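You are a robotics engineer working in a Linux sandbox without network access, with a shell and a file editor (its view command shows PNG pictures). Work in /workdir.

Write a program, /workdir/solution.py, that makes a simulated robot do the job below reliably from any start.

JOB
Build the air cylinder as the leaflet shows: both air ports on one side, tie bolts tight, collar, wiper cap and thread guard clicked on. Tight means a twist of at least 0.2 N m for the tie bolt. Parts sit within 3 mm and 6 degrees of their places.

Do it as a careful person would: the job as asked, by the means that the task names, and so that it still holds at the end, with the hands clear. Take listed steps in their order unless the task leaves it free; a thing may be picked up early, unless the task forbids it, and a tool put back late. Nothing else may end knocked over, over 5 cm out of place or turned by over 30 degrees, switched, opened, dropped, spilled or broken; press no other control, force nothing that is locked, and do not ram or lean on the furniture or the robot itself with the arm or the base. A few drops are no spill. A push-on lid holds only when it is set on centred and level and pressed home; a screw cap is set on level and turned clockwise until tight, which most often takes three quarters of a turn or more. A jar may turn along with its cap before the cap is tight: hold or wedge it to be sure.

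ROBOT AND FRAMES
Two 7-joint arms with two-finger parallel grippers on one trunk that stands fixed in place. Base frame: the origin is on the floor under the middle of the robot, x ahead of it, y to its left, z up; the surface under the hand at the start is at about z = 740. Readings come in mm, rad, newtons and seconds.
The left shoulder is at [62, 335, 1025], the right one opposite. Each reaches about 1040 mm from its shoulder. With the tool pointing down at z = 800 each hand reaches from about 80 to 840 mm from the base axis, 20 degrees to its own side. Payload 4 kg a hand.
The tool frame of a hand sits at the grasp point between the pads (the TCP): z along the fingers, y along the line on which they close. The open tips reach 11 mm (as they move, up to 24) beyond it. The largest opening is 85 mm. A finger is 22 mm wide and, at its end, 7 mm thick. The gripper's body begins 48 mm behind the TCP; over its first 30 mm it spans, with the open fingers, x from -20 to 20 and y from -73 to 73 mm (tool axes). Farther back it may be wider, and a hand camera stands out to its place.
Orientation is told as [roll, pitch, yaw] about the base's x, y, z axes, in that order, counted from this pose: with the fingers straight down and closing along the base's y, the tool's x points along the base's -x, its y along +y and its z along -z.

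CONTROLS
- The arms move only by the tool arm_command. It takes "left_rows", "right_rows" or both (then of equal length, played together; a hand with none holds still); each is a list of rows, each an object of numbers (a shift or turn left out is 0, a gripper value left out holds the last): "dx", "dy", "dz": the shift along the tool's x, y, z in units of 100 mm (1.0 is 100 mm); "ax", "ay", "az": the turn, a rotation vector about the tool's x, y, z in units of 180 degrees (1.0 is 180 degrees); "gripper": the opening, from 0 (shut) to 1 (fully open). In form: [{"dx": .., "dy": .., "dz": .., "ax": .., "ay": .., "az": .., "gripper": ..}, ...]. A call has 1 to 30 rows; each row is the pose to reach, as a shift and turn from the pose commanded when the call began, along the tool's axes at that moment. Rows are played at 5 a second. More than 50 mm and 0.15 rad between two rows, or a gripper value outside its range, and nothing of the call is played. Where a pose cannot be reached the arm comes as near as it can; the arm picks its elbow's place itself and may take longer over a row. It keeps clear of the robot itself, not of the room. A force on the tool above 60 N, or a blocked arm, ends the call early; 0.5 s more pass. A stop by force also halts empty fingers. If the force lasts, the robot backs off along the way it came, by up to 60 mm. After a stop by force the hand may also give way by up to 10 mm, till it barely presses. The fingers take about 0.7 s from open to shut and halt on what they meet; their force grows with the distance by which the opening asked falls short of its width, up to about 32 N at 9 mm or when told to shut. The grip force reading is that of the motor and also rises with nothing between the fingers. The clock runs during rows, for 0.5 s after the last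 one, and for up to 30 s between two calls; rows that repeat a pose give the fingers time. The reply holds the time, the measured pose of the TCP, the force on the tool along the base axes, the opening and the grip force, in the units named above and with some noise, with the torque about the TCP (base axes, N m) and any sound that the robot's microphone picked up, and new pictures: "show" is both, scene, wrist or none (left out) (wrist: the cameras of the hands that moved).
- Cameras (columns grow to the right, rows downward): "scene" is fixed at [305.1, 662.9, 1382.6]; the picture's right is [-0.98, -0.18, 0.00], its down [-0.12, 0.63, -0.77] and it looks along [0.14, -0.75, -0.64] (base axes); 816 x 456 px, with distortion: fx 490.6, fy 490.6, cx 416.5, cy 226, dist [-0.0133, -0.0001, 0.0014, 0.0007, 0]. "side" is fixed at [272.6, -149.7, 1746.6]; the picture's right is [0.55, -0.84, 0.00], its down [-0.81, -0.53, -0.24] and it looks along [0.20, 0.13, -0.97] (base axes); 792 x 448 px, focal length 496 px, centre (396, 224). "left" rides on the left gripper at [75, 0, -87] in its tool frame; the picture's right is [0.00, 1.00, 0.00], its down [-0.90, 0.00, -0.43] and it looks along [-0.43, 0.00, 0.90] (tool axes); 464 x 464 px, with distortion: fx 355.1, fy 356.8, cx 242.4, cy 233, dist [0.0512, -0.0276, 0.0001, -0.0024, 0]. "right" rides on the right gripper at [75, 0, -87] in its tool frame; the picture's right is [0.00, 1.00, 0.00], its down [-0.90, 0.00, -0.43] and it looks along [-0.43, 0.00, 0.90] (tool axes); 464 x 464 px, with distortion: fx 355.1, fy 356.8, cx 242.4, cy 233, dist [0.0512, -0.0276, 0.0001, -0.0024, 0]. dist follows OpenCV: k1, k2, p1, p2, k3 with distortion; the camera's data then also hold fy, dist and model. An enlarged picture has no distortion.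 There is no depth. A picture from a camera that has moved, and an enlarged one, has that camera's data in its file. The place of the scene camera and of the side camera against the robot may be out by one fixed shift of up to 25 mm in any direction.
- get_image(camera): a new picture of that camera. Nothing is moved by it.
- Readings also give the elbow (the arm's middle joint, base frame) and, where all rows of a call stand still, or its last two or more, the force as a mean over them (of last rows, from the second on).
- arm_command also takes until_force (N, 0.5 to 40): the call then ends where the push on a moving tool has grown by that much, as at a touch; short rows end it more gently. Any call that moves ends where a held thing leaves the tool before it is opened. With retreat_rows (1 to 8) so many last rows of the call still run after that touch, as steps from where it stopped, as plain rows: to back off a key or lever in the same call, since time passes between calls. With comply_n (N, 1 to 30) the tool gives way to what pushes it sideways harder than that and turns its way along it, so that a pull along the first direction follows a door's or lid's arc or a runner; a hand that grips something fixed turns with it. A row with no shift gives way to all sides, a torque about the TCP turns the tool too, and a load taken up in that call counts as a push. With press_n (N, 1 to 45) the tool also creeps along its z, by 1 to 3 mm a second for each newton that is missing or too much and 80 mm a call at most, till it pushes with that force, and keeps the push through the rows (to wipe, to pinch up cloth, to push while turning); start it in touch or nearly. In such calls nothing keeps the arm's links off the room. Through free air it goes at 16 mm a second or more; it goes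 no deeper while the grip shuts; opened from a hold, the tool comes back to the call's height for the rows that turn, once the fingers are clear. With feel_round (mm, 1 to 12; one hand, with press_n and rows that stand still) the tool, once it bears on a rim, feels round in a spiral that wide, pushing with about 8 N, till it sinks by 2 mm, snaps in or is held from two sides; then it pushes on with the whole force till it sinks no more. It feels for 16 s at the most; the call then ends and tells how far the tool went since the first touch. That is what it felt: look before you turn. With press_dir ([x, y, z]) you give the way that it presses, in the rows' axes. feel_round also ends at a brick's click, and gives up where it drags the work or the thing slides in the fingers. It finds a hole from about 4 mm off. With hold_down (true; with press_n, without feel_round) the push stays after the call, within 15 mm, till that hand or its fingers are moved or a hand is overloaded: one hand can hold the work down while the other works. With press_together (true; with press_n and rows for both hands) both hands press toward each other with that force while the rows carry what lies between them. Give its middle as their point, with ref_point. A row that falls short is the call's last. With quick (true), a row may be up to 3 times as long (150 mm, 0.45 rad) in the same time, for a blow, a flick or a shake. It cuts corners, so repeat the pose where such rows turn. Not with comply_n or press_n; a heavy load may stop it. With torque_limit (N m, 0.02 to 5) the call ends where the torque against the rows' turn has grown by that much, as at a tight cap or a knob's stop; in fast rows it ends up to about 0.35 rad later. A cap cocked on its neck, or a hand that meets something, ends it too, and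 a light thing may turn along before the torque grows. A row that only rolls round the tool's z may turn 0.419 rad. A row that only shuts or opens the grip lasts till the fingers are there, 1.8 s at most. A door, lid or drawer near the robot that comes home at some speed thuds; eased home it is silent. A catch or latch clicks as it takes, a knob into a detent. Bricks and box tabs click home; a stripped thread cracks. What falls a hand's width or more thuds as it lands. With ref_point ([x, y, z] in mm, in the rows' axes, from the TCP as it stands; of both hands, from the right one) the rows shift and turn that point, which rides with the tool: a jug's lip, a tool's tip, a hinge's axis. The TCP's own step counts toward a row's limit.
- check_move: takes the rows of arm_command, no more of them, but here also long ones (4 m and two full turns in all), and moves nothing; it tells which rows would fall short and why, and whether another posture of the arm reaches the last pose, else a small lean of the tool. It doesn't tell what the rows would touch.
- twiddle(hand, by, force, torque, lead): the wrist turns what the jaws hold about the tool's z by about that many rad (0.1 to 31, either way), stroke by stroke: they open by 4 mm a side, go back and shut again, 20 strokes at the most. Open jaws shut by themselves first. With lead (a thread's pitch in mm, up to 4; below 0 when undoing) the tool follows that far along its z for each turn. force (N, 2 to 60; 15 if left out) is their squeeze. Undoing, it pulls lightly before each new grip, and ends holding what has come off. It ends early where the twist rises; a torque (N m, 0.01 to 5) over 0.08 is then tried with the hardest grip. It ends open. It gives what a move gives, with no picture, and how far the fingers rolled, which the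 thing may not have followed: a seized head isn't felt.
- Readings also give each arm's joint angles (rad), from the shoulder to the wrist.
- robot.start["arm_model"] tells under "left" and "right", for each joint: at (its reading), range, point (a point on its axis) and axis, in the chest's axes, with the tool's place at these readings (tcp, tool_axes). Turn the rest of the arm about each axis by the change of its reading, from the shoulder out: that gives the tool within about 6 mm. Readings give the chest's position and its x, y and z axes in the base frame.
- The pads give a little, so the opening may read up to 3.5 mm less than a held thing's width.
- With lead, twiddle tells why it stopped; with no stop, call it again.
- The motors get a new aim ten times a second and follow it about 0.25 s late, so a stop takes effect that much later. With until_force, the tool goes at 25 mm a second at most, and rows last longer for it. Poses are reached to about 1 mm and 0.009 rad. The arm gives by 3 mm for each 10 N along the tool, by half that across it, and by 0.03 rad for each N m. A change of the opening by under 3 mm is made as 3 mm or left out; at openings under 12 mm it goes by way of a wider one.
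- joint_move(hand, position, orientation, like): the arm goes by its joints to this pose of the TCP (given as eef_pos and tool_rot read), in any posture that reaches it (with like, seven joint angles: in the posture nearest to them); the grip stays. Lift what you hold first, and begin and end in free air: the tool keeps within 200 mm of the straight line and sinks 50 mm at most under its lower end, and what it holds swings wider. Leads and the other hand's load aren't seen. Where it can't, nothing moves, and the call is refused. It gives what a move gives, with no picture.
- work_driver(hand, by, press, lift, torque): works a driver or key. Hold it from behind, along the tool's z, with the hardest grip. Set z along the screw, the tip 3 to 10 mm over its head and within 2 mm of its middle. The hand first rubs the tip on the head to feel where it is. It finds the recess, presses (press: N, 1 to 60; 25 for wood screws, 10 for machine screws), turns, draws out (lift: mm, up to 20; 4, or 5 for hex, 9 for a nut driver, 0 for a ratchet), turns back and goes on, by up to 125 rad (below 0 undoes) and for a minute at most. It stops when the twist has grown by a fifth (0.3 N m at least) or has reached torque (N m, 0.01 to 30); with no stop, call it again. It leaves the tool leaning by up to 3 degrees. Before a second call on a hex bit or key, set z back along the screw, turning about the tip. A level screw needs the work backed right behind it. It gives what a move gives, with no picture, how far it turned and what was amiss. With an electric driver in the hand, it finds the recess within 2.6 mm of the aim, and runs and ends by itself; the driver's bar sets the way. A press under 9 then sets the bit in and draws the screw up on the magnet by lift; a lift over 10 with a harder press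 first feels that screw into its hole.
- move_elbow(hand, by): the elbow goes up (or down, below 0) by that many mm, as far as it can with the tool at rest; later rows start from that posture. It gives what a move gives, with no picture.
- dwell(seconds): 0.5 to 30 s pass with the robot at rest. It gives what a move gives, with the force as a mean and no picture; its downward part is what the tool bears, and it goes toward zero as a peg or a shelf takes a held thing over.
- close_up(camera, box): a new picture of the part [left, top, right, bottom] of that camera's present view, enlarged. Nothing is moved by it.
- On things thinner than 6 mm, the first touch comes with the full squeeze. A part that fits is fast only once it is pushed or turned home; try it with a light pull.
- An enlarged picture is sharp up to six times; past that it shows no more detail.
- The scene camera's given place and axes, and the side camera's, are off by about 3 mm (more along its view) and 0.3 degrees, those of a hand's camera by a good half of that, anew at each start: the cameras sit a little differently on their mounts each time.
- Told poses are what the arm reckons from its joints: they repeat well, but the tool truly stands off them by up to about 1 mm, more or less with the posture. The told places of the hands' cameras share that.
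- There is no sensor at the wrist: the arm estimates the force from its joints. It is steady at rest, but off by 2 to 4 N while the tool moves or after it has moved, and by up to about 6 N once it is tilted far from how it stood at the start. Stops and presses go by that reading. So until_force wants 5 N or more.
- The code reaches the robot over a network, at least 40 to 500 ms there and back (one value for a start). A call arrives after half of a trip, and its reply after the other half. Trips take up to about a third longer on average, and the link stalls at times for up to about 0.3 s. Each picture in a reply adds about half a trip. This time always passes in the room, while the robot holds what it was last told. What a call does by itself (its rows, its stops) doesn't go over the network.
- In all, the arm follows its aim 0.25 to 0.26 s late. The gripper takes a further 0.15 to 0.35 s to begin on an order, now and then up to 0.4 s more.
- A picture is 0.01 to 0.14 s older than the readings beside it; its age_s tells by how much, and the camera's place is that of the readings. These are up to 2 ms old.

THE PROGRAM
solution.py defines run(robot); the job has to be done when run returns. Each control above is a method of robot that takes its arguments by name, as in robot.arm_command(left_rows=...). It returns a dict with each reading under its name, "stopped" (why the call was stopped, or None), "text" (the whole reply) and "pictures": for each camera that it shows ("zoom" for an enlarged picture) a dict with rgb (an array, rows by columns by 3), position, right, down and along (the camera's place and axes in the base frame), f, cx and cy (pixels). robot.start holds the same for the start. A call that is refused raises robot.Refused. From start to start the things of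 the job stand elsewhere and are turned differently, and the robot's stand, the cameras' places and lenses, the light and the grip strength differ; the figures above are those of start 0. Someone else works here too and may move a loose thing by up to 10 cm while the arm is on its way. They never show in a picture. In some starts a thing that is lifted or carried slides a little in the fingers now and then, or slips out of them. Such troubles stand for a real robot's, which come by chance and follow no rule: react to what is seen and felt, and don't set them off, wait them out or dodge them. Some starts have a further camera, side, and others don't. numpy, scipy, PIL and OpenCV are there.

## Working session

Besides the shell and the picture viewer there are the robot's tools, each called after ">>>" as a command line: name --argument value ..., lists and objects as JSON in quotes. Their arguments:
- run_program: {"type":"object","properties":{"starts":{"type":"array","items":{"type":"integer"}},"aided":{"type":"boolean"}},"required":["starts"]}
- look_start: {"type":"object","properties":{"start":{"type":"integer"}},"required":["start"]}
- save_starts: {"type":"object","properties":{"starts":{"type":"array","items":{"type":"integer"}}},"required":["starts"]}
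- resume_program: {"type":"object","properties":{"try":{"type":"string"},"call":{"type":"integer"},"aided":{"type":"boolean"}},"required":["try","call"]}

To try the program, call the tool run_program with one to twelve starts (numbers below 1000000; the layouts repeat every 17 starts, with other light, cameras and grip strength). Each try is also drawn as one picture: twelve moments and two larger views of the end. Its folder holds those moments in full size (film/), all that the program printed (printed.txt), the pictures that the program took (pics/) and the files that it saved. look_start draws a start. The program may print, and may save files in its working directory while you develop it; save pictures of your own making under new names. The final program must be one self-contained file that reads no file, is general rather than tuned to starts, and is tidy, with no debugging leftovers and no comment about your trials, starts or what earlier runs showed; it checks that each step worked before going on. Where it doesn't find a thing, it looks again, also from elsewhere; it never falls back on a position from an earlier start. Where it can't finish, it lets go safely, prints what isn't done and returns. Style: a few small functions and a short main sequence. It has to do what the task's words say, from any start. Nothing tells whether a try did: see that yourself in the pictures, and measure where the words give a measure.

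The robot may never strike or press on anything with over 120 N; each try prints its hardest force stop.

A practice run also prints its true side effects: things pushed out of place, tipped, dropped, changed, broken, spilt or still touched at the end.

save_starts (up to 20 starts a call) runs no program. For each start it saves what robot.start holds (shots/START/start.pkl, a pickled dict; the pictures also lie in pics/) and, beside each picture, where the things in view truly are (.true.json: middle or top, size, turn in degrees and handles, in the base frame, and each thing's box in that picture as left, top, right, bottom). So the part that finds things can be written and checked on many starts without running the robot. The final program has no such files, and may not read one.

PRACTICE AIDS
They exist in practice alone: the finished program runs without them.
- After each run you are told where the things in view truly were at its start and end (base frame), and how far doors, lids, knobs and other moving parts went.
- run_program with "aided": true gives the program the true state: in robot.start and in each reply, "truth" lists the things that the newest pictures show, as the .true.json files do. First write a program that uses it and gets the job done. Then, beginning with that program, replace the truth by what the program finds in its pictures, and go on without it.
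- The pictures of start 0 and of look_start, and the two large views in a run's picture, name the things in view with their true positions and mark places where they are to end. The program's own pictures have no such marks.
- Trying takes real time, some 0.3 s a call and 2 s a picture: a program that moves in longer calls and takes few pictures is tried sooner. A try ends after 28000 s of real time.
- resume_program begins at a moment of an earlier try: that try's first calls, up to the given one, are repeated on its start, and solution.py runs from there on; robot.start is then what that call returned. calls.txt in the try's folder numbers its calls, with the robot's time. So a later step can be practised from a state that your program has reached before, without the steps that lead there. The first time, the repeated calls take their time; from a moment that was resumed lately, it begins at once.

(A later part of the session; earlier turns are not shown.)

View /workdir/m1.png

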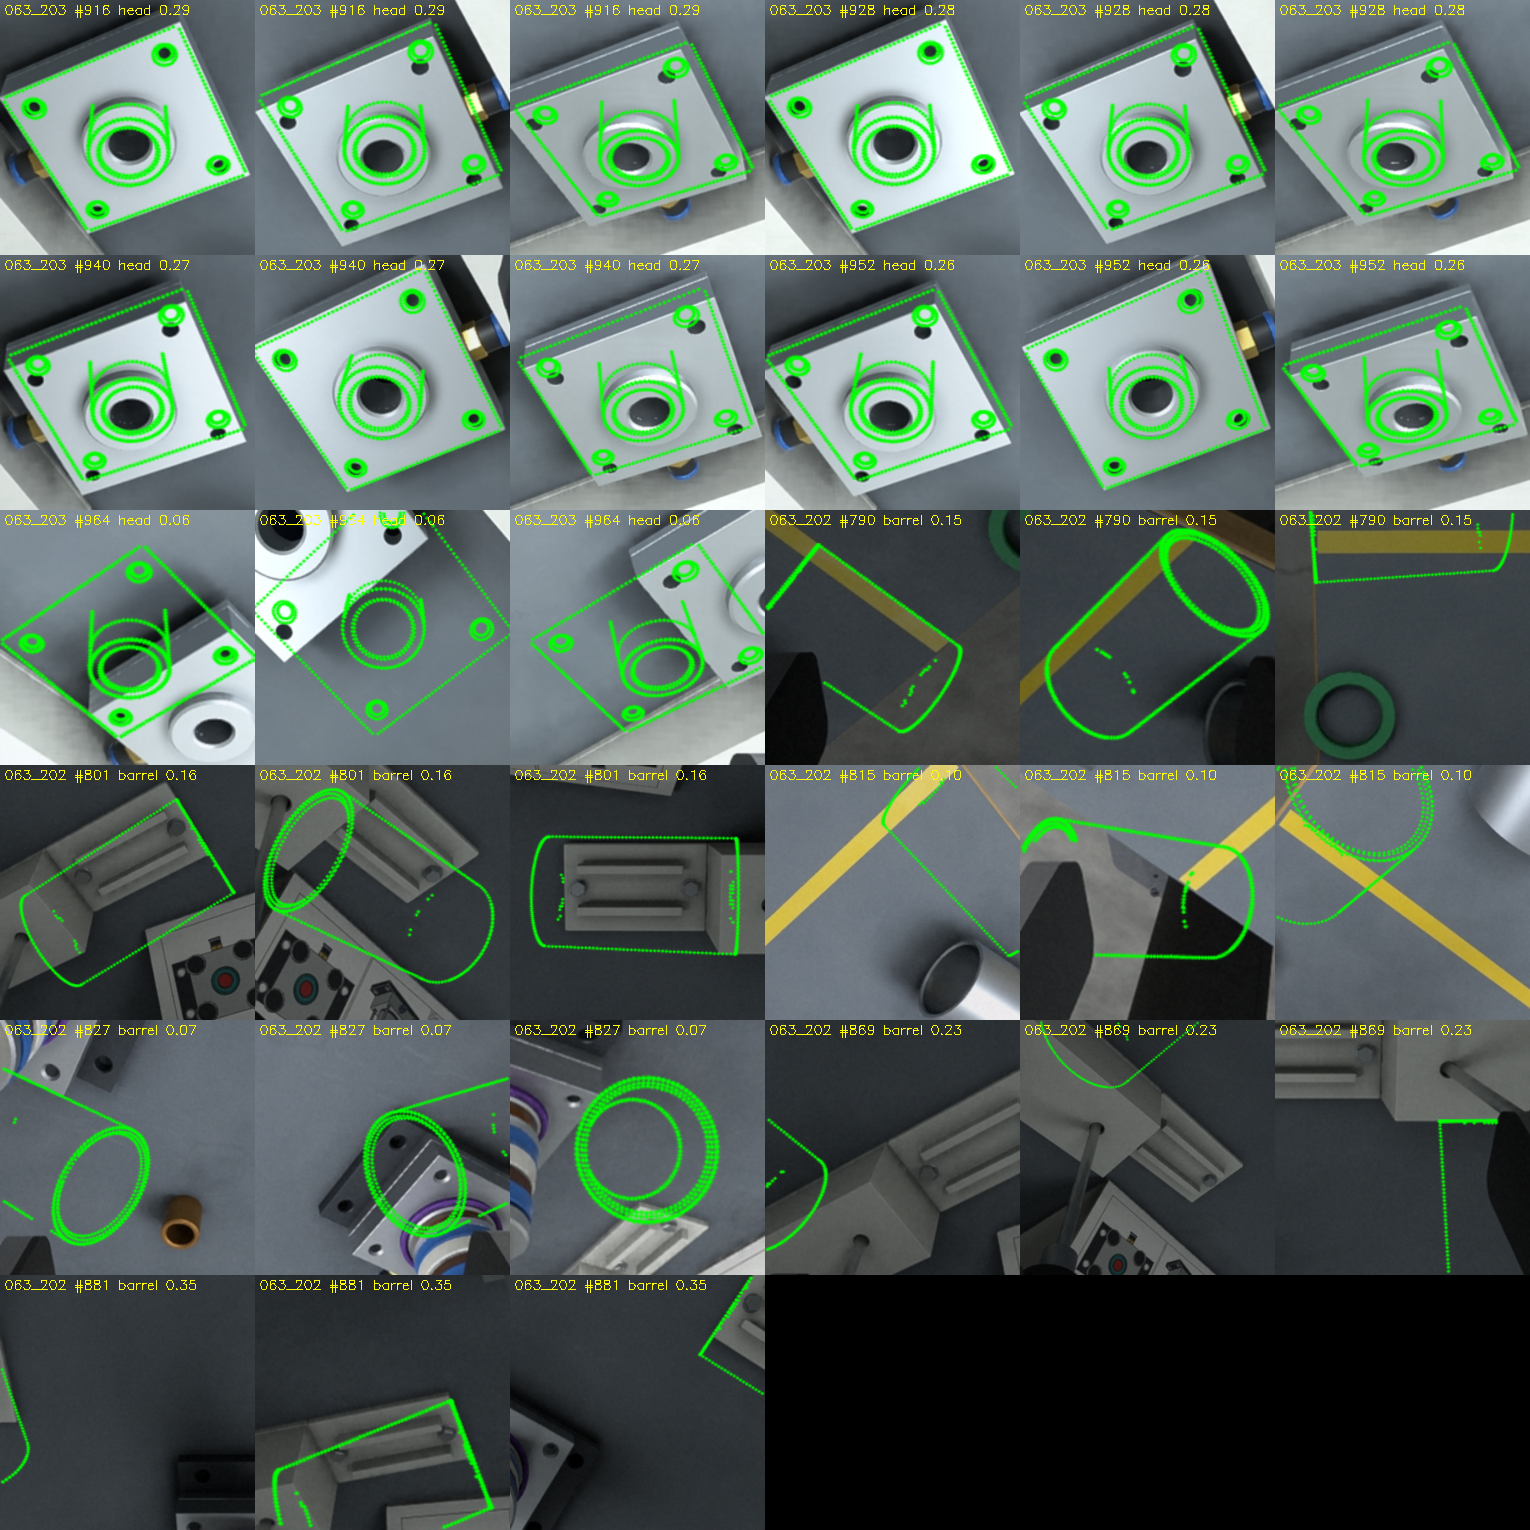

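```bash
cd /workdir && wc -l src/*.py && cat src/a_geometry.py src/b_view.py
```

```text
  233 src/a_geometry.py
  168 src/b_view.py
  218 src/c_find.py
  226 src/d_bench.py
  205 src/e_arm.py
  243 src/f_plan.py
  325 src/g_moves.py
  286 src/h_job.py
 1904 total
"""Assembles the air cylinder of the leaflet with two arms and their hand cameras.

Parts are found and measured by fitting their known outlines to the pictures. Grasps and paths
are chosen against a height map of the bench. Lengths are in mm, angles in rad; a pose is a
point and a rotation matrix, and the point of a part is the middle of its underside.
"""
from dataclasses import dataclass, replace
from functools import lru_cache
from itertools import product

import cv2
import numpy as np
from scipy.optimize import least_squares
from scipy.spatial.transform import Rotation

TABLE = 740.0
LEVEL = np.eye(3)
UP = np.array([0.0, 0.0, 1.0])
DOWN = np.diag([-1.0, 1.0, -1.0])
SPINS = np.radians(np.arange(0, 360, 15))


class Trouble(Exception):
    """A step did not work out."""


# ---------------------------------------------------------------- geometry

def turn(vector):
    return Rotation.from_rotvec(vector).as_matrix()


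def rz(angle):
    c, s = np.cos(angle), np.sin(angle)
    return np.array([[c, -s, 0], [s, c, 0], [0, 0, 1]])


def ry(angle):
    c, s = np.cos(angle), np.sin(angle)
    return np.array([[c, 0, s], [0, 1, 0], [-s, 0, c]])


def tool(yaw, lean=0.0):
    """Fingers down, leaning about their closing line so that the camera comes lower."""
    return rz(yaw) @ ry(-lean) @ DOWN


def unit(v):
    return v / (np.linalg.norm(v, axis=-1, keepdims=True) + 1e-9)


def gap(a, b):
    """Distance as seen from above."""
    return np.linalg.norm((np.asarray(a) - b)[..., :2], axis=-1)


def within(area, P):
    """Whether points lie over an area, given as its x range and its y range."""
    low, high = np.transpose(area)
    return ((P[..., :2] > low) & (P[..., :2] < high)).all(-1)


def heading(Q):
    return np.arctan2(Q[1, 0], Q[0, 0])


def tilt(Q):
    return np.arccos(np.clip(Q[2, 2], -1, 1))


def along(axis):
    """A frame with this z axis and a level y axis."""
    return rz(np.arctan2(axis[1], axis[0])) @ ry(np.arccos(np.clip(unit(axis)[2], -1, 1)))


def circle(r, z=0.0, n=16):
    a = np.linspace(0, 2 * np.pi, n, endpoint=False)
    return np.c_[r * np.cos(a), r * np.sin(a), np.full(n, z)]


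def drum(r, low, high):
    return np.vstack([circle(r, low), circle(r, high)])


def box(xs, ys, zs, step=np.inf):
    """Corners of a box, or points about `step` apart on its faces."""
    axes = [np.linspace(a, b, max(2, int(np.ceil(abs(b - a) / step)) + 1)) for a, b in (xs, ys, zs)]
    P = np.array(list(product(*axes)))
    return P[((P == P.min(0)) | (P == P.max(0))).any(1)]


# ---------------------------------------------------------------- the parts

class Shape:
    """A turned profile (radius, height), on a square plate with four bolt holes if `plate` is its top."""

    def __init__(self, profile, face, colour, hulls=None, plate=None, light=None):
        self.profile, self.plate = np.array(profile, float), plate
        self.radius, self.height = self.profile.max(0)
        self.face, self.colour, self.light = face, colour, light or (-0.5 if colour is METAL else -1.2, 9)
        self.hulls = hulls or [drum(self.radius, 0, self.height)]
        self.middle = self.height / 2 * UP
        self.reversible = {(r, round(self.height - z, 1)) for r, z in profile} == {(r, round(z, 1)) for r, z in profile}
        section = np.zeros((int(self.height * 10) + 3, int(self.radius * 10) + 3), np.uint8)
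        cv2.fillPoly(section, [np.round(self.profile * 10).astype(np.int32)], 1)
        self.section = cv2.erode(section, np.ones((3, 3)))

    def edges(self, eye):
        """Points and tangents of the edges that are seen from `eye`, in the part's own frame."""
        curves = []

        def hoop(r, z, middle=(0, 0, 0)):
            P = circle(r, z, int(16 + 2.5 * r))
            curves.append((P + middle, unit(np.cross(UP, P))))

        def line(a, b):
            steps = np.linspace(0, 1, int(np.linalg.norm(b - a) / 2) + 3)[1:-1, None]
            curves.append((a + steps * (b - a), 0 * steps + unit(b - a)))

        for (r, z), (r2, z2) in zip(self.profile, np.roll(self.profile, -1, 0)):
            if r > 0 and (self.plate is None or z >= self.plate):
                hoop(r, z)
            if r == r2 and z2 > z + 2 and gap(eye, 0) > r > 0:
                for side in (-1, 1):
                    Q = rz(np.arctan2(eye[1], eye[0]) + side * np.arccos(r / gap(eye, 0)))
                    line(Q @ [r, 0, z], Q @ [r, 0, z2])
        for k in range(4 if self.plate else 0):
            Q = rz(k * np.pi / 2)
            line(Q @ [39.8, -39.8, self.plate], Q @ [39.8, 39.8, self.plate])
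            hoop(4.7, self.plate, Q @ HOLE)
            hoop(3.2, self.plate - 1.5, Q @ HOLE)
        P, T = map(np.vstack, zip(*curves))
        steps = np.geomspace(0.4, max(self.height, 2 * self.radius), 50)[:, None]
        X = P[:, None] + unit(eye - P)[:, None] * steps
        i, j = np.round(X[..., 2] * 10).astype(int), np.round(gap(X, 0) * 10).astype(int)
        inside = (i >= 0) & (i < self.section.shape[0]) & (j < self.section.shape[1])
        seen = ~(self.section[i * inside, j * inside] * inside).any(1)
        return P[seen], T[seen]


def ring(outer, bore, height, colour, bevel=1.0, bore_bevel=1.0, **looks):
    a, b, c, d = bore / 2, outer / 2, bore_bevel, bevel
    profile = [(a + c, 0), (b - d, 0), (b, d), (b, height - d), (b - d, height), (a + c, height), (a, height - c), (a, c)]
    return Shape(profile, (a, b, height - 0.5), colour, **looks)


HOLE = np.array([30.0, 30.0, 0.0])
METAL = (0.02, -0.03)
KNOB = Shape([(0, 133), (7.2, 133), (7.2, 147), (12.65, 147), (12.65, 159.1), (11.45, 160.2), (0, 160.2)],
             (0, 11.4, 160), METAL, hulls=[drum(12.7, 133, 160.2)], light=(-9, 0.3))
THREAD = Shape([(0, 0), (2.9, 0.2), (2.95, 16), (3, 133), (0, 133)], (0, 3, 16), METAL)  # its two ends, without the flanks
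STUB = Shape([(0, 0), (3, 0), (3, 11), (0, 11)], (0, 3, 11), METAL)
# face: inner radius, outer radius and height of what shows from above; colour: log red/green, log blue/green;
# light: the range of its log brightness against the bench.
SHAPES = {
    'base': Shape([(0, 34), (24.6, 34), (24.6, 38.8), (23.4, 40), (12, 40), (12, 44), (11, 45), (9.7, 45), (8.5, 43.8),
                   (8.5, 21), (0, 21)], (26, 38, 34), METAL, plate=34,
                  hulls=[box((-40, 40), (-60, 60), (0, 10), 12), box((-40, 40), (-40, 40), (0, 34)), drum(25, 34, 40),
                         drum(12, 40, 45), box((40, 56), (-8, 8), (12, 30))]),
    'barrel seal': ring(57, 50, 4, (0.29, 0.42), 0.9, 1.1),
    'bumper ring': ring(40, 25, 8, (0.32, -0.65)),
    'piston rod': Shape([(0, 0), (7, 0), (8, 1), (8, 24), (24, 24), (24, 28.5), (23.5, 29), (12, 29), (12, 64),
                         (10.5, 65.5), (8, 65.5), (8, 159.5), (5.8, 161), (5.8, 175), (4.8, 176), (0, 176)],
                        (13, 24, 28), METAL, hulls=[drum(24, 24, 29), drum(12, 0, 65), drum(8, 65, 160), drum(6, 160, 176)]),
    'piston seal': Shape([(13.5, 0), (15, 0), (16.8, 2), (24, 0), (24.4, 0.8), (23, 4.5), (24.4, 8.2), (24, 9), (16.8, 7),
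                          (15, 9), (13.5, 9), (12.5, 8), (12.5, 1)], (12.5, 24.4, 8.5), (-0.44, 0.37)),
    'guide ring': ring(48.8, 25, 10, METAL, 0.9),
    'magnet ring': ring(47, 25, 8, (0.29, -0.16), light=(-0.7, 0.35)),
    'piston disc': ring(48.3, 16.8, 8, METAL, 1.1),
    'collar': ring(28, 16.8, 11, (0.17, -0.56), 0.8),
    'barrel': ring(57, 50, 96, METAL, 0.2, 1.4),
    'stepped seal': Shape([(20.5, 0), (23, 0), (24.5, 1.5), (24.5, 6), (28.5, 6), (28.5, 8.5), (28, 9), (21.5, 9),
                           (20.5, 8)], (20.5, 28.5, 8.5), (-0.57, -0.37)),
    'head': Shape([(16.9, 26), (16.9, 37.7), (16.6, 38), (12.8, 38), (12, 37.2), (12, 18), (8.5, 18), (8.5, 0), (16.9, 0)],
                  (19, 38, 26), METAL, plate=26,
                  hulls=[box((-40, 40), (-40, 40), (0, 26), 12), drum(17, 26, 38), box((40, 56), (-8, 8), (6, 24))]),
    'tie bolt': Shape([(0, 0), (2.5, 0), (3, 0.5), (3, 16), (3, 133), *KNOB.profile[1:]], KNOB.face, METAL,
                      hulls=[drum(3, 0, 133), *KNOB.hulls], light=(-9, -0.1)),
    'guide bush': ring(23.2, 16.8, 26, (0.26, -0.4), 0.8, 0.8),
    'wiper cap': Shape([(15.5, 0), (16.2, 0.7), (16.2, 11), (14.2, 13), (8.4, 13), (8.4, 10), (13, 10), (13, 0)],
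                       (8.4, 16, 12), (-0.65, -0.02)),
    'thread guard': Shape([(0, 15), (6, 15), (6, 0.8), (6.8, 0), (8.6, 0), (9.5, 0.9), (9.5, 16.2), (8, 17.7), (0, 17.7)],
                          (0, 9.4, 16.5), (0.9, 0.0)),
}


@dataclass(eq=False)
class Part:
    """A part and its pose; the x axis of the base and of the head points to the air port."""
    name: str
    at: np.ndarray
    Q: np.ndarray

    @property
    def shape(self):
        return SHAPES[self.name]

    @property
    def upright(self):
        return tilt(self.Q) < 0.2

    @property
    def gauge(self):
        """The shape by which it is measured; of a standing bolt little shows but the knob."""
        return KNOB if self.name == 'tie bolt' and self.upright else self.shape

    @property
    def middle(self):
        return self.point(self.shape.middle)

    def point(self, local):
        return self.at + np.asarray(local, float) @ self.Q.T

    def solids(self):
        return [self.point(hull) for hull in self.shape.hulls]

    def raised(self, height):
        return Part(self.name, self.at + height * UP, self.Q)

    def reversed(self):
        """Its pose if the other end is taken for its underside."""
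        return self.point(2 * self.shape.middle), self.Q @ DOWN

    def like(self, expected):
        """The part with that end for its underside that is expected to be it, if its two ends look alike."""
        flipped = self.shape.reversible and self.Q[:, 2] @ expected.Q[:, 2] < -0.5
        return Part(self.name, *self.reversed()) if flipped else self

    def showpiece(self):
        """Points round that portion of the part by which it is measured."""
        if self.shape.plate:
            return self.point(box((-40, 40), (-40, 40), (self.shape.plate, self.shape.height)))
        return self.point(np.vstack(self.gauge.hulls))


# ---------------------------------------------------------------- pictures

def edge_field(image, blur):
    """Edge strength (0 to 1) with the direction of the edge's normal as a doubled complex angle."""
    soft = cv2.GaussianBlur(image, (0, 0), blur)
    g = cv2.Sobel(soft, -1, 1, 0) + 1j * cv2.Sobel(soft, -1, 0, 1)
    return (g * g).sum(2) / (np.linalg.norm(g, axis=2) + 20) ** 2


class View:
    """A picture with its camera.

    `hidden` marks the pixels that nearer things cover; `layers` are the pictures whose edges count.
    """

    def __init__(self, picture, correction=np.zeros(6), grey=None):
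        self.told = picture
        axes = np.array([picture['right'], picture['down'], picture['along']]).T
        self.eye = picture['position'] + axes @ correction[:3]
        self.axes = axes @ turn(correction[3:] / 100)
        self.focal = np.array([picture['f'], picture.get('fy', picture['f'])])
        self.centre = np.array([picture['cx'], picture['cy']])
        self.dist = np.array(picture.get('dist', np.zeros(5)), float)
        self.rgb = picture['rgb'].astype(np.float32)
        self.soft = cv2.GaussianBlur(self.rgb, (0, 0), 0.8)
        self.hidden, self.hand = np.zeros((2, *self.rgb.shape[:2]), np.uint8)
        self.grey = np.log(np.median(self.rgb[:len(self.rgb) * 2 // 3:4, ::4], (0, 1)) + 10) if grey is None else grey
        self.layers, self.fields, self.plans = [self.rgb], {}, {}

    def field(self, blur):
        if blur not in self.fields:
            self.fields[blur] = np.mean([edge_field(layer, blur) for layer in self.layers], 0)
        return self.fields[blur]

    def depth(self, P):
        return (P - self.eye) @ self.axes[:, 2]

    def project(self, P):
        d = (P - self.eye) @ self.axes
        x, y = np.moveaxis(np.clip(d[..., :2] / np.maximum(d[..., 2:], 1), -1.5, 1.5), -1, 0)
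        k1, k2, p1, p2 = self.dist[:4]
        r2 = x * x + y * y
        s = 1 + k1 * r2 + k2 * r2 * r2 + 2 * p1 * y + 2 * p2 * x
        return np.stack([x * s + p2 * r2, y * s + p1 * r2], -1) * self.focal + self.centre

    def ray(self, uv):
        xy = cv2.undistortPoints(((np.reshape(uv, (-1, 1, 2)) - self.centre) / self.focal), np.eye(3), self.dist)[:, 0]
        return unit(np.c_[xy, np.ones(len(xy))] @ self.axes.T)

    def hide(self, solids):
        for solid in solids:
            solid = solid[self.depth(solid) > 10]
            if len(solid) > 2:
                cv2.fillConvexPoly(self.hidden, cv2.convexHull(self.project(solid).astype(np.int32)), 1)
        return self

    def hide_hand(self, solids):
        """Hides the pads, and what is black where the rest of the hand may be."""
        light = np.log(self.soft + 10).max(2) - self.grey.max()
        self.hide(solids[4:]).hidden &= cv2.dilate((light < -0.55).astype(np.uint8), np.ones((9, 9)))
        self.hand = self.hide(solids[:4]).hidden.copy()
        return self

    def hide_only(self, solids):
        self.hidden = self.hand.copy()
        return self.hide(solids)

    def sample(self, image, uv, blank=0):
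        """The image's nearest pixels; `blank` outside the picture and where it is hidden."""
        u, v = np.moveaxis(np.rint(uv).astype(int), -1, 0)
        height, width = self.hidden.shape
        cu, cv = u.clip(2, width - 3), v.clip(2, height - 3)
        return np.where((cu == u) & (cv == v) & (self.hidden[cv, cu] == 0), image[cv, cu], blank)

    def shows(self, P):
        return self.sample(self.hidden, self.project(P), 1) == 0

    def tints(self, rgb):
        """Log red/green, log blue/green and log brightness, against the picture's median."""
        c = np.log(rgb + 10) - self.grey
        return np.stack([c[..., 0] - c[..., 1], c[..., 2] - c[..., 1], c.max(-1)], -1)

    def colours(self, P):
        """The tints at those of the points that are visible."""
        u, v = np.rint(self.project(P[self.shows(P)])).astype(int).T
        return self.tints(self.rgb[v, u]) if len(u) else np.zeros((1, 3))

    def plan(self, height, area, pixel):
        """The edge field of a level plane over `area` (x range, y range), as seen from straight above."""
        if height not in self.plans:
            x, y = np.meshgrid(np.arange(*area[0], pixel), np.arange(*area[1], pixel))
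            uv = self.project(np.dstack([x, y, np.full(x.shape, height)])).astype(np.float32)
            image = cv2.remap(self.rgb, uv[..., 0], uv[..., 1], cv2.INTER_LINEAR)
            self.plans = {height: (x, y, uv, edge_field(image, 0.8))}
        return self.plans[height]

    def outline(self, shape, at, Q):
        """The visible edge points of a shape, with their pixels and their normals in the picture."""
        P, T = shape.edges(np.linalg.solve(Q, self.eye - at))
        P, T = at + P @ Q.T, T @ Q.T
        P, T = P[self.shows(P)], T[self.shows(P)]
        uv = self.project(P)
        return P, uv, unit(self.project(P + 0.1 * T) - uv)[:, ::-1] * [-1, 1]

    def scores(self, outline, shifts, step, share=1):
        """How well an outline lies on edges after each of these shifts, which are `step` apart."""
        P, uv, normal = outline
        moves = np.stack([self.project(P + share * way) - uv for way in LEVEL])
        blur = round(max(0.7, 0.8 * step * self.focal[0] / self.depth(P).mean()), 1)
        return (self.sample(self.field(blur), uv + np.tensordot(shifts, moves, 1)) * (normal @ [1, -1j]) ** 2).real.mean(1)

    def search(self, shape, at, Q, reach, pivot=np.inf):
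        """The best level shift of an outline within `reach`, and its score. A pivot height stays put."""
        P, *_ = outline = self.outline(shape, at, Q)
        if len(P) < 20:
            return at, 0.0
        step = max(0.3, 0.7 * self.depth(P).mean() / self.focal[0], reach / 25)
        ticks = np.arange(-reach, reach + step / 2, step)
        shifts = np.array(list(product(ticks, ticks, [0])))
        scores = self.scores(outline, shifts, step, 1 - (P - at) @ Q[:, 2:] / pivot)
        return at + shifts[scores.argmax()], scores.max()

    def pull(self, uv, normal, spread):
        """How far along their normals the nearest edges lie from these pixels, and how clear they are."""
        d = np.arange(-np.ceil(3 * spread) - 1, np.ceil(3 * spread) + 1.1, 0.5)
        X = (uv[:, None] + normal[:, None] * d[:, None]).astype(np.float32)
        strips = cv2.remap(self.soft, X[..., 0], X[..., 1], cv2.INTER_LINEAR, borderMode=cv2.BORDER_REPLICATE)
        slope = np.linalg.norm(np.gradient(strips, d, axis=1), axis=2)
        bell = np.exp(-0.5 * (d / spread) ** 2)
        weight = slope * slope / (slope + 6) * bell + 1e-9
        return weight @ d / weight.sum(1), weight.sum(1) / (weight.sum(1) + 2 * bell.sum())

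    def fit(self, shape, at, Q, reach, play, deep=0, frame=LEVEL):
        """The pose near a guess, also up to `deep` along the line of sight, and its score."""
        sight, fits = unit(at + Q[:, 2] * shape.face[2] - self.eye), []
        for d in np.arange(-deep, deep + 1, 1.5):
            pose = self.search(shape, at + sight * d, Q, reach)[0], Q
            for spreads in ((6, 5, 4, 3, 3, 2), (2, 2, 1.5, 1.5, 1, 1, 1)):
                pose = refine([self], shape, *pose, play, spreads, frame)
            fits.append((*pose, self.search(shape, *pose, 0)[1]))
        return max(fits, key=lambda t: t[2] - 0.015 * gap(t[0], at))

    def in_sight(self, part):
        """The share of a part's edges that the picture can show."""
        return self.shows(part.point(part.gauge.edges((self.eye - part.at) @ part.Q)[0])).mean()


def refine(views, shape, at, Q, play, spreads, frame=LEVEL):
    """Settles an outline on the edges of the views. `play` is the expected error along the frame's axes and about them."""
    outlines = [(view, *view.outline(shape, at, Q)) for view in views]
    outlines = [(view, P, normal) for view, P, _, normal in outlines if len(P) >= 20]
    if not outlines:
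        return at, Q
    x, stiffness, middle = np.zeros(6), (np.array(play) + 1e-6) ** -2.0, outlines[0][1].mean(0)
    for spread in spreads:
        A, b = np.diag(stiffness), -x * stiffness
        for view, P, normal in outlines:
            arms = (P - middle) @ turn(frame @ x[3:]).T
            P = middle + frame @ x[:3] + arms
            uv = view.project(P)
            offset, weight = view.pull(uv, normal, spread)
            ways = [*frame.T, *(np.cross(axis, arms) for axis in frame.T)]
            J = np.array([((view.project(P + way / 1000) - uv) * normal).sum(1) * 1000 for way in ways])
            A, b = A + J * weight / 4 @ J.T, b + J * weight / 4 @ offset * 1.5
        x += np.linalg.solve(A, b)
    return middle + frame @ x[:3] + turn(frame @ x[3:]) @ (at - middle), turn(frame @ x[3:]) @ Q
```

```bash
cd /workdir && cat src/c_find.py
```

```text
# ---------------------------------------------------------------- finding parts

LONG = ('piston rod', 'barrel', 'tie bolt')
SMALL = ('collar', 'guide bush', 'wiper cap', 'thread guard')


def hue_match(tints, shape):
    return 1 / (1 + (gap(tints, [*shape.colour, 0]) / (0.12 + 0.35 * np.linalg.norm(shape.colour))) ** 4)


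def colour_match(view, part):
    """The share of the part's upper face that has the right colour and is evenly bright."""
    inner, outer, height = part.gauge.face
    height -= min(5, part.shape.height / 2) * (tilt(part.Q) > 0.6)
    radii = inner + min(2, (outer - inner) / 2), (inner + outer) / 2
    seen = view.colours(part.point(np.vstack([circle(r, height, 24) for r in radii])))
    light = np.median(seen[:, 2])
    plausible = part.gauge.light[0] < light < part.gauge.light[1]
    return plausible * np.mean(hue_match(seen, part.shape) / (1 + ((seen[:, 2] - light) / 0.55) ** 4))


def judge(view, part, reach):
    """How well the view shows the part within `reach` of this place (0 to 1), and the part moved there."""
    at, score = view.search(part.gauge, part.at, part.Q, reach)
    part = Part(part.name, at, part.Q)
    return score * colour_match(view, part) * np.sqrt(view.in_sight(part)), part


def credible(view, part, score):
    """Whether a close look bears a part out. Glare or shade may spoil its colour."""
    return score * (0.3 + 0.7 * colour_match(view, part)) > 0.14


def best_sight(views, part, reach):
    return max((judge(view, part, reach) for view in views), key=lambda t: t[0])


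def face_port(view, part):
    """Turns a base or a head by quarter turns so that its x axis points to the brass and blue air port."""
    def evidence(Q):
        nut, collet = (view.colours(part.at + box((x, x + 3), (-4, 4), (z, z + 3), 2) @ Q.T) @ [1, -1, 0]
                       for x, z in ((43, part.shape.plate - 10), (51, part.shape.plate - 10)))
        return np.percentile(nut, 80) - np.percentile(collet, 20)
    part.Q = max((part.Q @ rz(k * np.pi / 2) for k in range(4)), key=evidence)
    return evidence(part.Q)


def dark_bore(view, part):
    """Near 1 for the through bore of the head, near 0 for the shallow socket of the base."""
    darkest = np.percentile(view.colours(part.point(np.vstack([circle(r, 25) for r in (2, 5, 8)])))[:, 2], 10)
    return 1 / (1 + np.exp((darkest + 0.75) / 0.1))


@lru_cache(None)
def stencils(name, pixel):
    """The outline of a part's upper face as kernels for an edge field, one for each heading worth trying."""
    shape = SHAPES[name]
    if shape.plate:
        P, T = shape.edges(1000 * UP)
        P, T = P[gap(P, 0) > 30], T[gap(P, 0) > 30]
    else:
        P = np.vstack([circle(r, 0, 90) for r in shape.face[:2] if r > 0])
        T = unit(np.cross(UP, P))
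    half, kernels = int(gap(P, 0).max() / pixel) + 2, []
    for yaw in np.radians(np.arange(0, 90, 5) if shape.plate else [0]):
        kernel = np.zeros((2 * half + 1,) * 2, complex)
        i, j, _ = (np.rint(P @ rz(yaw).T / pixel).astype(int).clip(-half, half) + half).T
        np.add.at(kernel, (j, i), -(T @ rz(yaw).T @ [1, 1j, 0]) ** 2 / len(P))
        kernels.append((yaw, kernel))
    return kernels


def upright_candidates(view, name, floor, area, most=4, pixel=1.25):
    """Places in `area` (x range, y range) where the part may stand at height `floor`, with their scores."""
    shape = SHAPES[name]
    area = tuple((max(low, middle - 320), min(high, middle + 320)) for (low, high), middle in zip(area, view.eye))
    if any(high - low < 60 for low, high in area):
        return []
    x, y, uv, field = view.plan(4 * round((floor + shape.face[2]) / 4), area, pixel)
    field = field * (view.sample(view.hidden, uv, 1) == 0)
    yaws, kernels = zip(*stencils(name, pixel))
    maps = np.array([cv2.filter2D(field.real, -1, k.real) + cv2.filter2D(field.imag, -1, k.imag) for k in kernels])
    best, found = maps.max(0), []
    for _ in range(5 * most):
        j, i = np.unravel_index(best.argmax(), best.shape)
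        if best[j, i] < 0.05 or len(found) == most:
            break
        cv2.circle(best, (i, j), int(0.6 * shape.face[1] / pixel), -1, -1)
        part = Part(name, np.array([x[j, i], y[j, i], floor]), rz(yaws[maps[:, j, i].argmax()]))
        if colour_match(view, part) > 0.2:
            score, part = judge(view, part, 2)
            if shape.plate:
                score *= np.clip(face_port(view, part), 0.5, 1)
            if shape.plate and floor == TABLE:
                score *= 1 - 0.6 * abs(dark_bore(view, part) - (name == 'head'))
            found.append((score, part))
    return found


def walls(shape):
    """The straight stretches of a profile, as radius, lower end and upper end."""
    return [(r, z, z2) for (r, z), (r2, z2) in zip(shape.profile, shape.profile[1:]) if r == r2 and z2 > z + 2]


def long_evidence(view, shape, at, axis):
    """For many places and axes of a long part: how well the edges show both of its flanks, and its rims."""
    flanks = np.array([(0.9 * r, z) for r, a, b in walls(shape) for z in np.arange(a + 2, b, 4)])
    rims = np.array([(r, z) for r, a, b in walls(shape) for z in (a, b)])
    across = unit(np.cross(axis, at - view.eye))
    course = (unit(view.project(at + shape.height * axis) - view.project(at)) @ [1, -1j])[:, None] ** 2

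    def edges(P, way):
        uv = view.project(at[:, None] + P[:, :1] * way[:, None] + P[:, 1:] * axis[:, None])
        return (view.sample(view.field(1.0), uv) * course).real

    return (np.minimum(-edges(flanks, across), -edges(flanks, -across)).clip(0) @ np.sqrt(flanks[:, 0])
            + sum(edges(rims, side * np.cross(axis, across)) for side in (-1, 1)) @ np.sqrt(rims[:, 0]) / 2)


def along_edges(view, shape, area):
    """For each straight edge in the picture: the places and axes in which a long part on the table fits it best."""
    shaft, low, high = max(walls(shape), key=lambda wall: wall[2] - wall[1])
    segments, guesses = cv2.createLineSegmentDetector().detect(view.rgb.mean(2).astype(np.uint8))[0], []
    for ends in [] if segments is None else segments.reshape(-1, 2, 2).astype(float):
        first, last = view.ray(ends)
        sight, across = unit(first + last), unit(np.cross(first, last))
        distance = (view.eye[2] - TABLE - 30) / max(-sight[2], 0.1)
        if (not 0.2 * (high - low) < np.linalg.norm(last - first) * distance < 1.3 * shape.height
                or view.sample(view.hidden, ends.mean(0), 1) or not within(area, view.eye + distance * sight)):
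            continue
        angle = np.radians(np.arange(0, 360, 3))[:, None]
        axes = np.cos(angle) * sight + np.sin(angle) * unit(last - first)
        axes = axes[(axes[:, 2] > -0.4) & (abs(axes @ sight) < 0.9)]
        lift = (np.outer(gap(axes, 0), shape.profile[:, 0]) - np.outer(axes[:, 2], shape.profile[:, 1])).max(1)
        choices = product(range(len(axes)), np.arange(low, high, 3), np.linspace(-shaft, shaft, 5))
        k, station, offset = np.array(list(choices)).T
        axis, lift = axes[k.astype(int)], lift[k.astype(int)]
        at = view.eye + offset[:, None] * across - station[:, None] * axis
        at += sight * ((TABLE + lift - at[:, 2]) / sight[2])[:, None]
        scores = long_evidence(view, shape, at, axis) - 100 * ~(within(area, at) & within(area, at + shape.height * axis))
        best = np.argsort(-scores)[:min(1000, (scores > 0).sum())]
        guesses += [(scores.max(), at[best], axis[best])] * (len(best) > 0)
    return sorted(guesses, key=lambda t: -t[0])[:8]


def long_guesses(views, name, area):
    """Rough poses in which a long part may lie or lean on the table, with their evidence."""
    guesses = []
    for _, at, axis in [guess for view in views for guess in along_edges(view, SHAPES[name], area)]:
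        scores = sum(long_evidence(view, SHAPES[name], at, axis) for view in views)
        part = Part(name, at[scores.argmax()], along(axis[scores.argmax()]))
        guesses.append((scores.max() / (0.5 + sum(view.in_sight(part) for view in views)), part))
    return guesses


def blobs(views, name, points):
    """Those three of the points at which the views most agree on the colour of a part, or on edges if it is grey."""
    shape, votes, seen, found = SHAPES[name], 0, 0.4, []
    for view in views:
        likeness = abs(view.field(1.0)) if shape.colour is METAL else hue_match(view.tints(view.soft), shape)
        spread, uv = 0.75 * shape.face[1] * view.focal[0] / (view.eye[2] - TABLE), view.project(points)
        votes = votes + np.sqrt(view.sample(cv2.GaussianBlur(likeness * (view.hidden == 0), (0, 0), spread), uv))
        seen = seen + (view.sample(view.hidden, uv, 1) == 0)
    votes = votes / seen
    for _ in range(3):
        found.append(points[votes.argmax()])
        votes[gap(points, found[-1]) < 50] = 0
    return found


def short_guesses(views, name, middle):
    """Rough poses, at any tilt, of a short part whose middle is near this point, with their evidence."""
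    shape, guesses = SHAPES[name], []
    shifts = np.array(list(product(np.linspace(-12, 12, 11), repeat=3)))
    for slope in np.linspace(0, np.pi, 13)[:7 if shape.reversible or shape.plate else 13]:
        yaws = np.linspace(0, 2 * np.pi, max(1, int(24 * np.sin(slope))), False)
        for yaw, spin in product(yaws, SPINS[:6 if shape.plate else 1]):
            Q = rz(yaw) @ ry(slope) @ rz(spin)
            outlines = [(view, view.outline(shape, middle - Q @ shape.middle, Q)) for view in views]
            scores = sum(view.scores([x[::len(P) // 90 + 1] for x in (P, *rest)], shifts, 1.6)
                         for view, (P, *rest) in outlines if len(P) >= 20) + 0 * shifts[:, 0]
            guesses.append((scores.max(), Part(name, middle + shifts[scores.argmax()] - Q @ shape.middle, Q)))
    return guesses


def agreement(views, part):
    """How well the views show the part (0 to 1), as far as they have it in sight."""
    return sum(judge(view, part, 1)[0] for view in views) / (sum(np.sqrt(view.in_sight(part)) for view in views) + 0.3)


def settled(views, guesses):
    """The best of these rough poses fitted to all views, with their scores, the best first."""
    found = []
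    for _, part in sorted(guesses, key=lambda t: -t[0])[:16]:
        for spreads in ((4, 3, 3, 2, 2), (2, 1.5, 1.5, 1, 1, 1)):
            part.at, part.Q = refine(views, part.shape, part.at, part.Q, (3, 3, 3, 0.1, 0.1, 0.1), spreads)
        found.append((agreement(views, part), part))
    return sorted(found, key=lambda t: -t[0])


def locate(views, corners, around, reach):
    """The level pose of a fixture, near `around`, in which its outline through `corners` fits the views best."""
    sides = [np.linspace(a, b, int(np.linalg.norm(b - a) / 14) + 3) for a, b in zip(corners, np.roll(corners, -1, 0))]
    P, T = np.vstack([side[1:-1] for side in sides]), np.vstack([unit(side[2:] - side[1:-1]) for side in sides])
    at, yaw = np.array(around, float), 0.0
    for reach, step, sweep, blur in ((reach, 6, 0.2, 3.0), (12, 1.5, 0.04, 1.0)):
        ticks = np.arange(-reach, reach + 1, step)
        places, yaws = at + list(product(ticks, ticks, [0])), yaw + np.linspace(-sweep, sweep, 9)
        scores = np.zeros((len(yaws), len(places)))
        for (k, angle), view in product(enumerate(yaws), views):
            X = P @ rz(angle).T
            tangent = unit(view.project(at + X + T @ rz(angle).T) - view.project(at + X)) @ [1, -1j]
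            scores[k] -= (view.sample(view.field(blur), view.project(places[:, None] + X)) * tangent ** 2).real.mean(1)
        k, i = np.unravel_index(scores.argmax(), scores.shape)
        at, yaw = places[i], yaws[k]
    return at, rz(yaw), scores.max()
```

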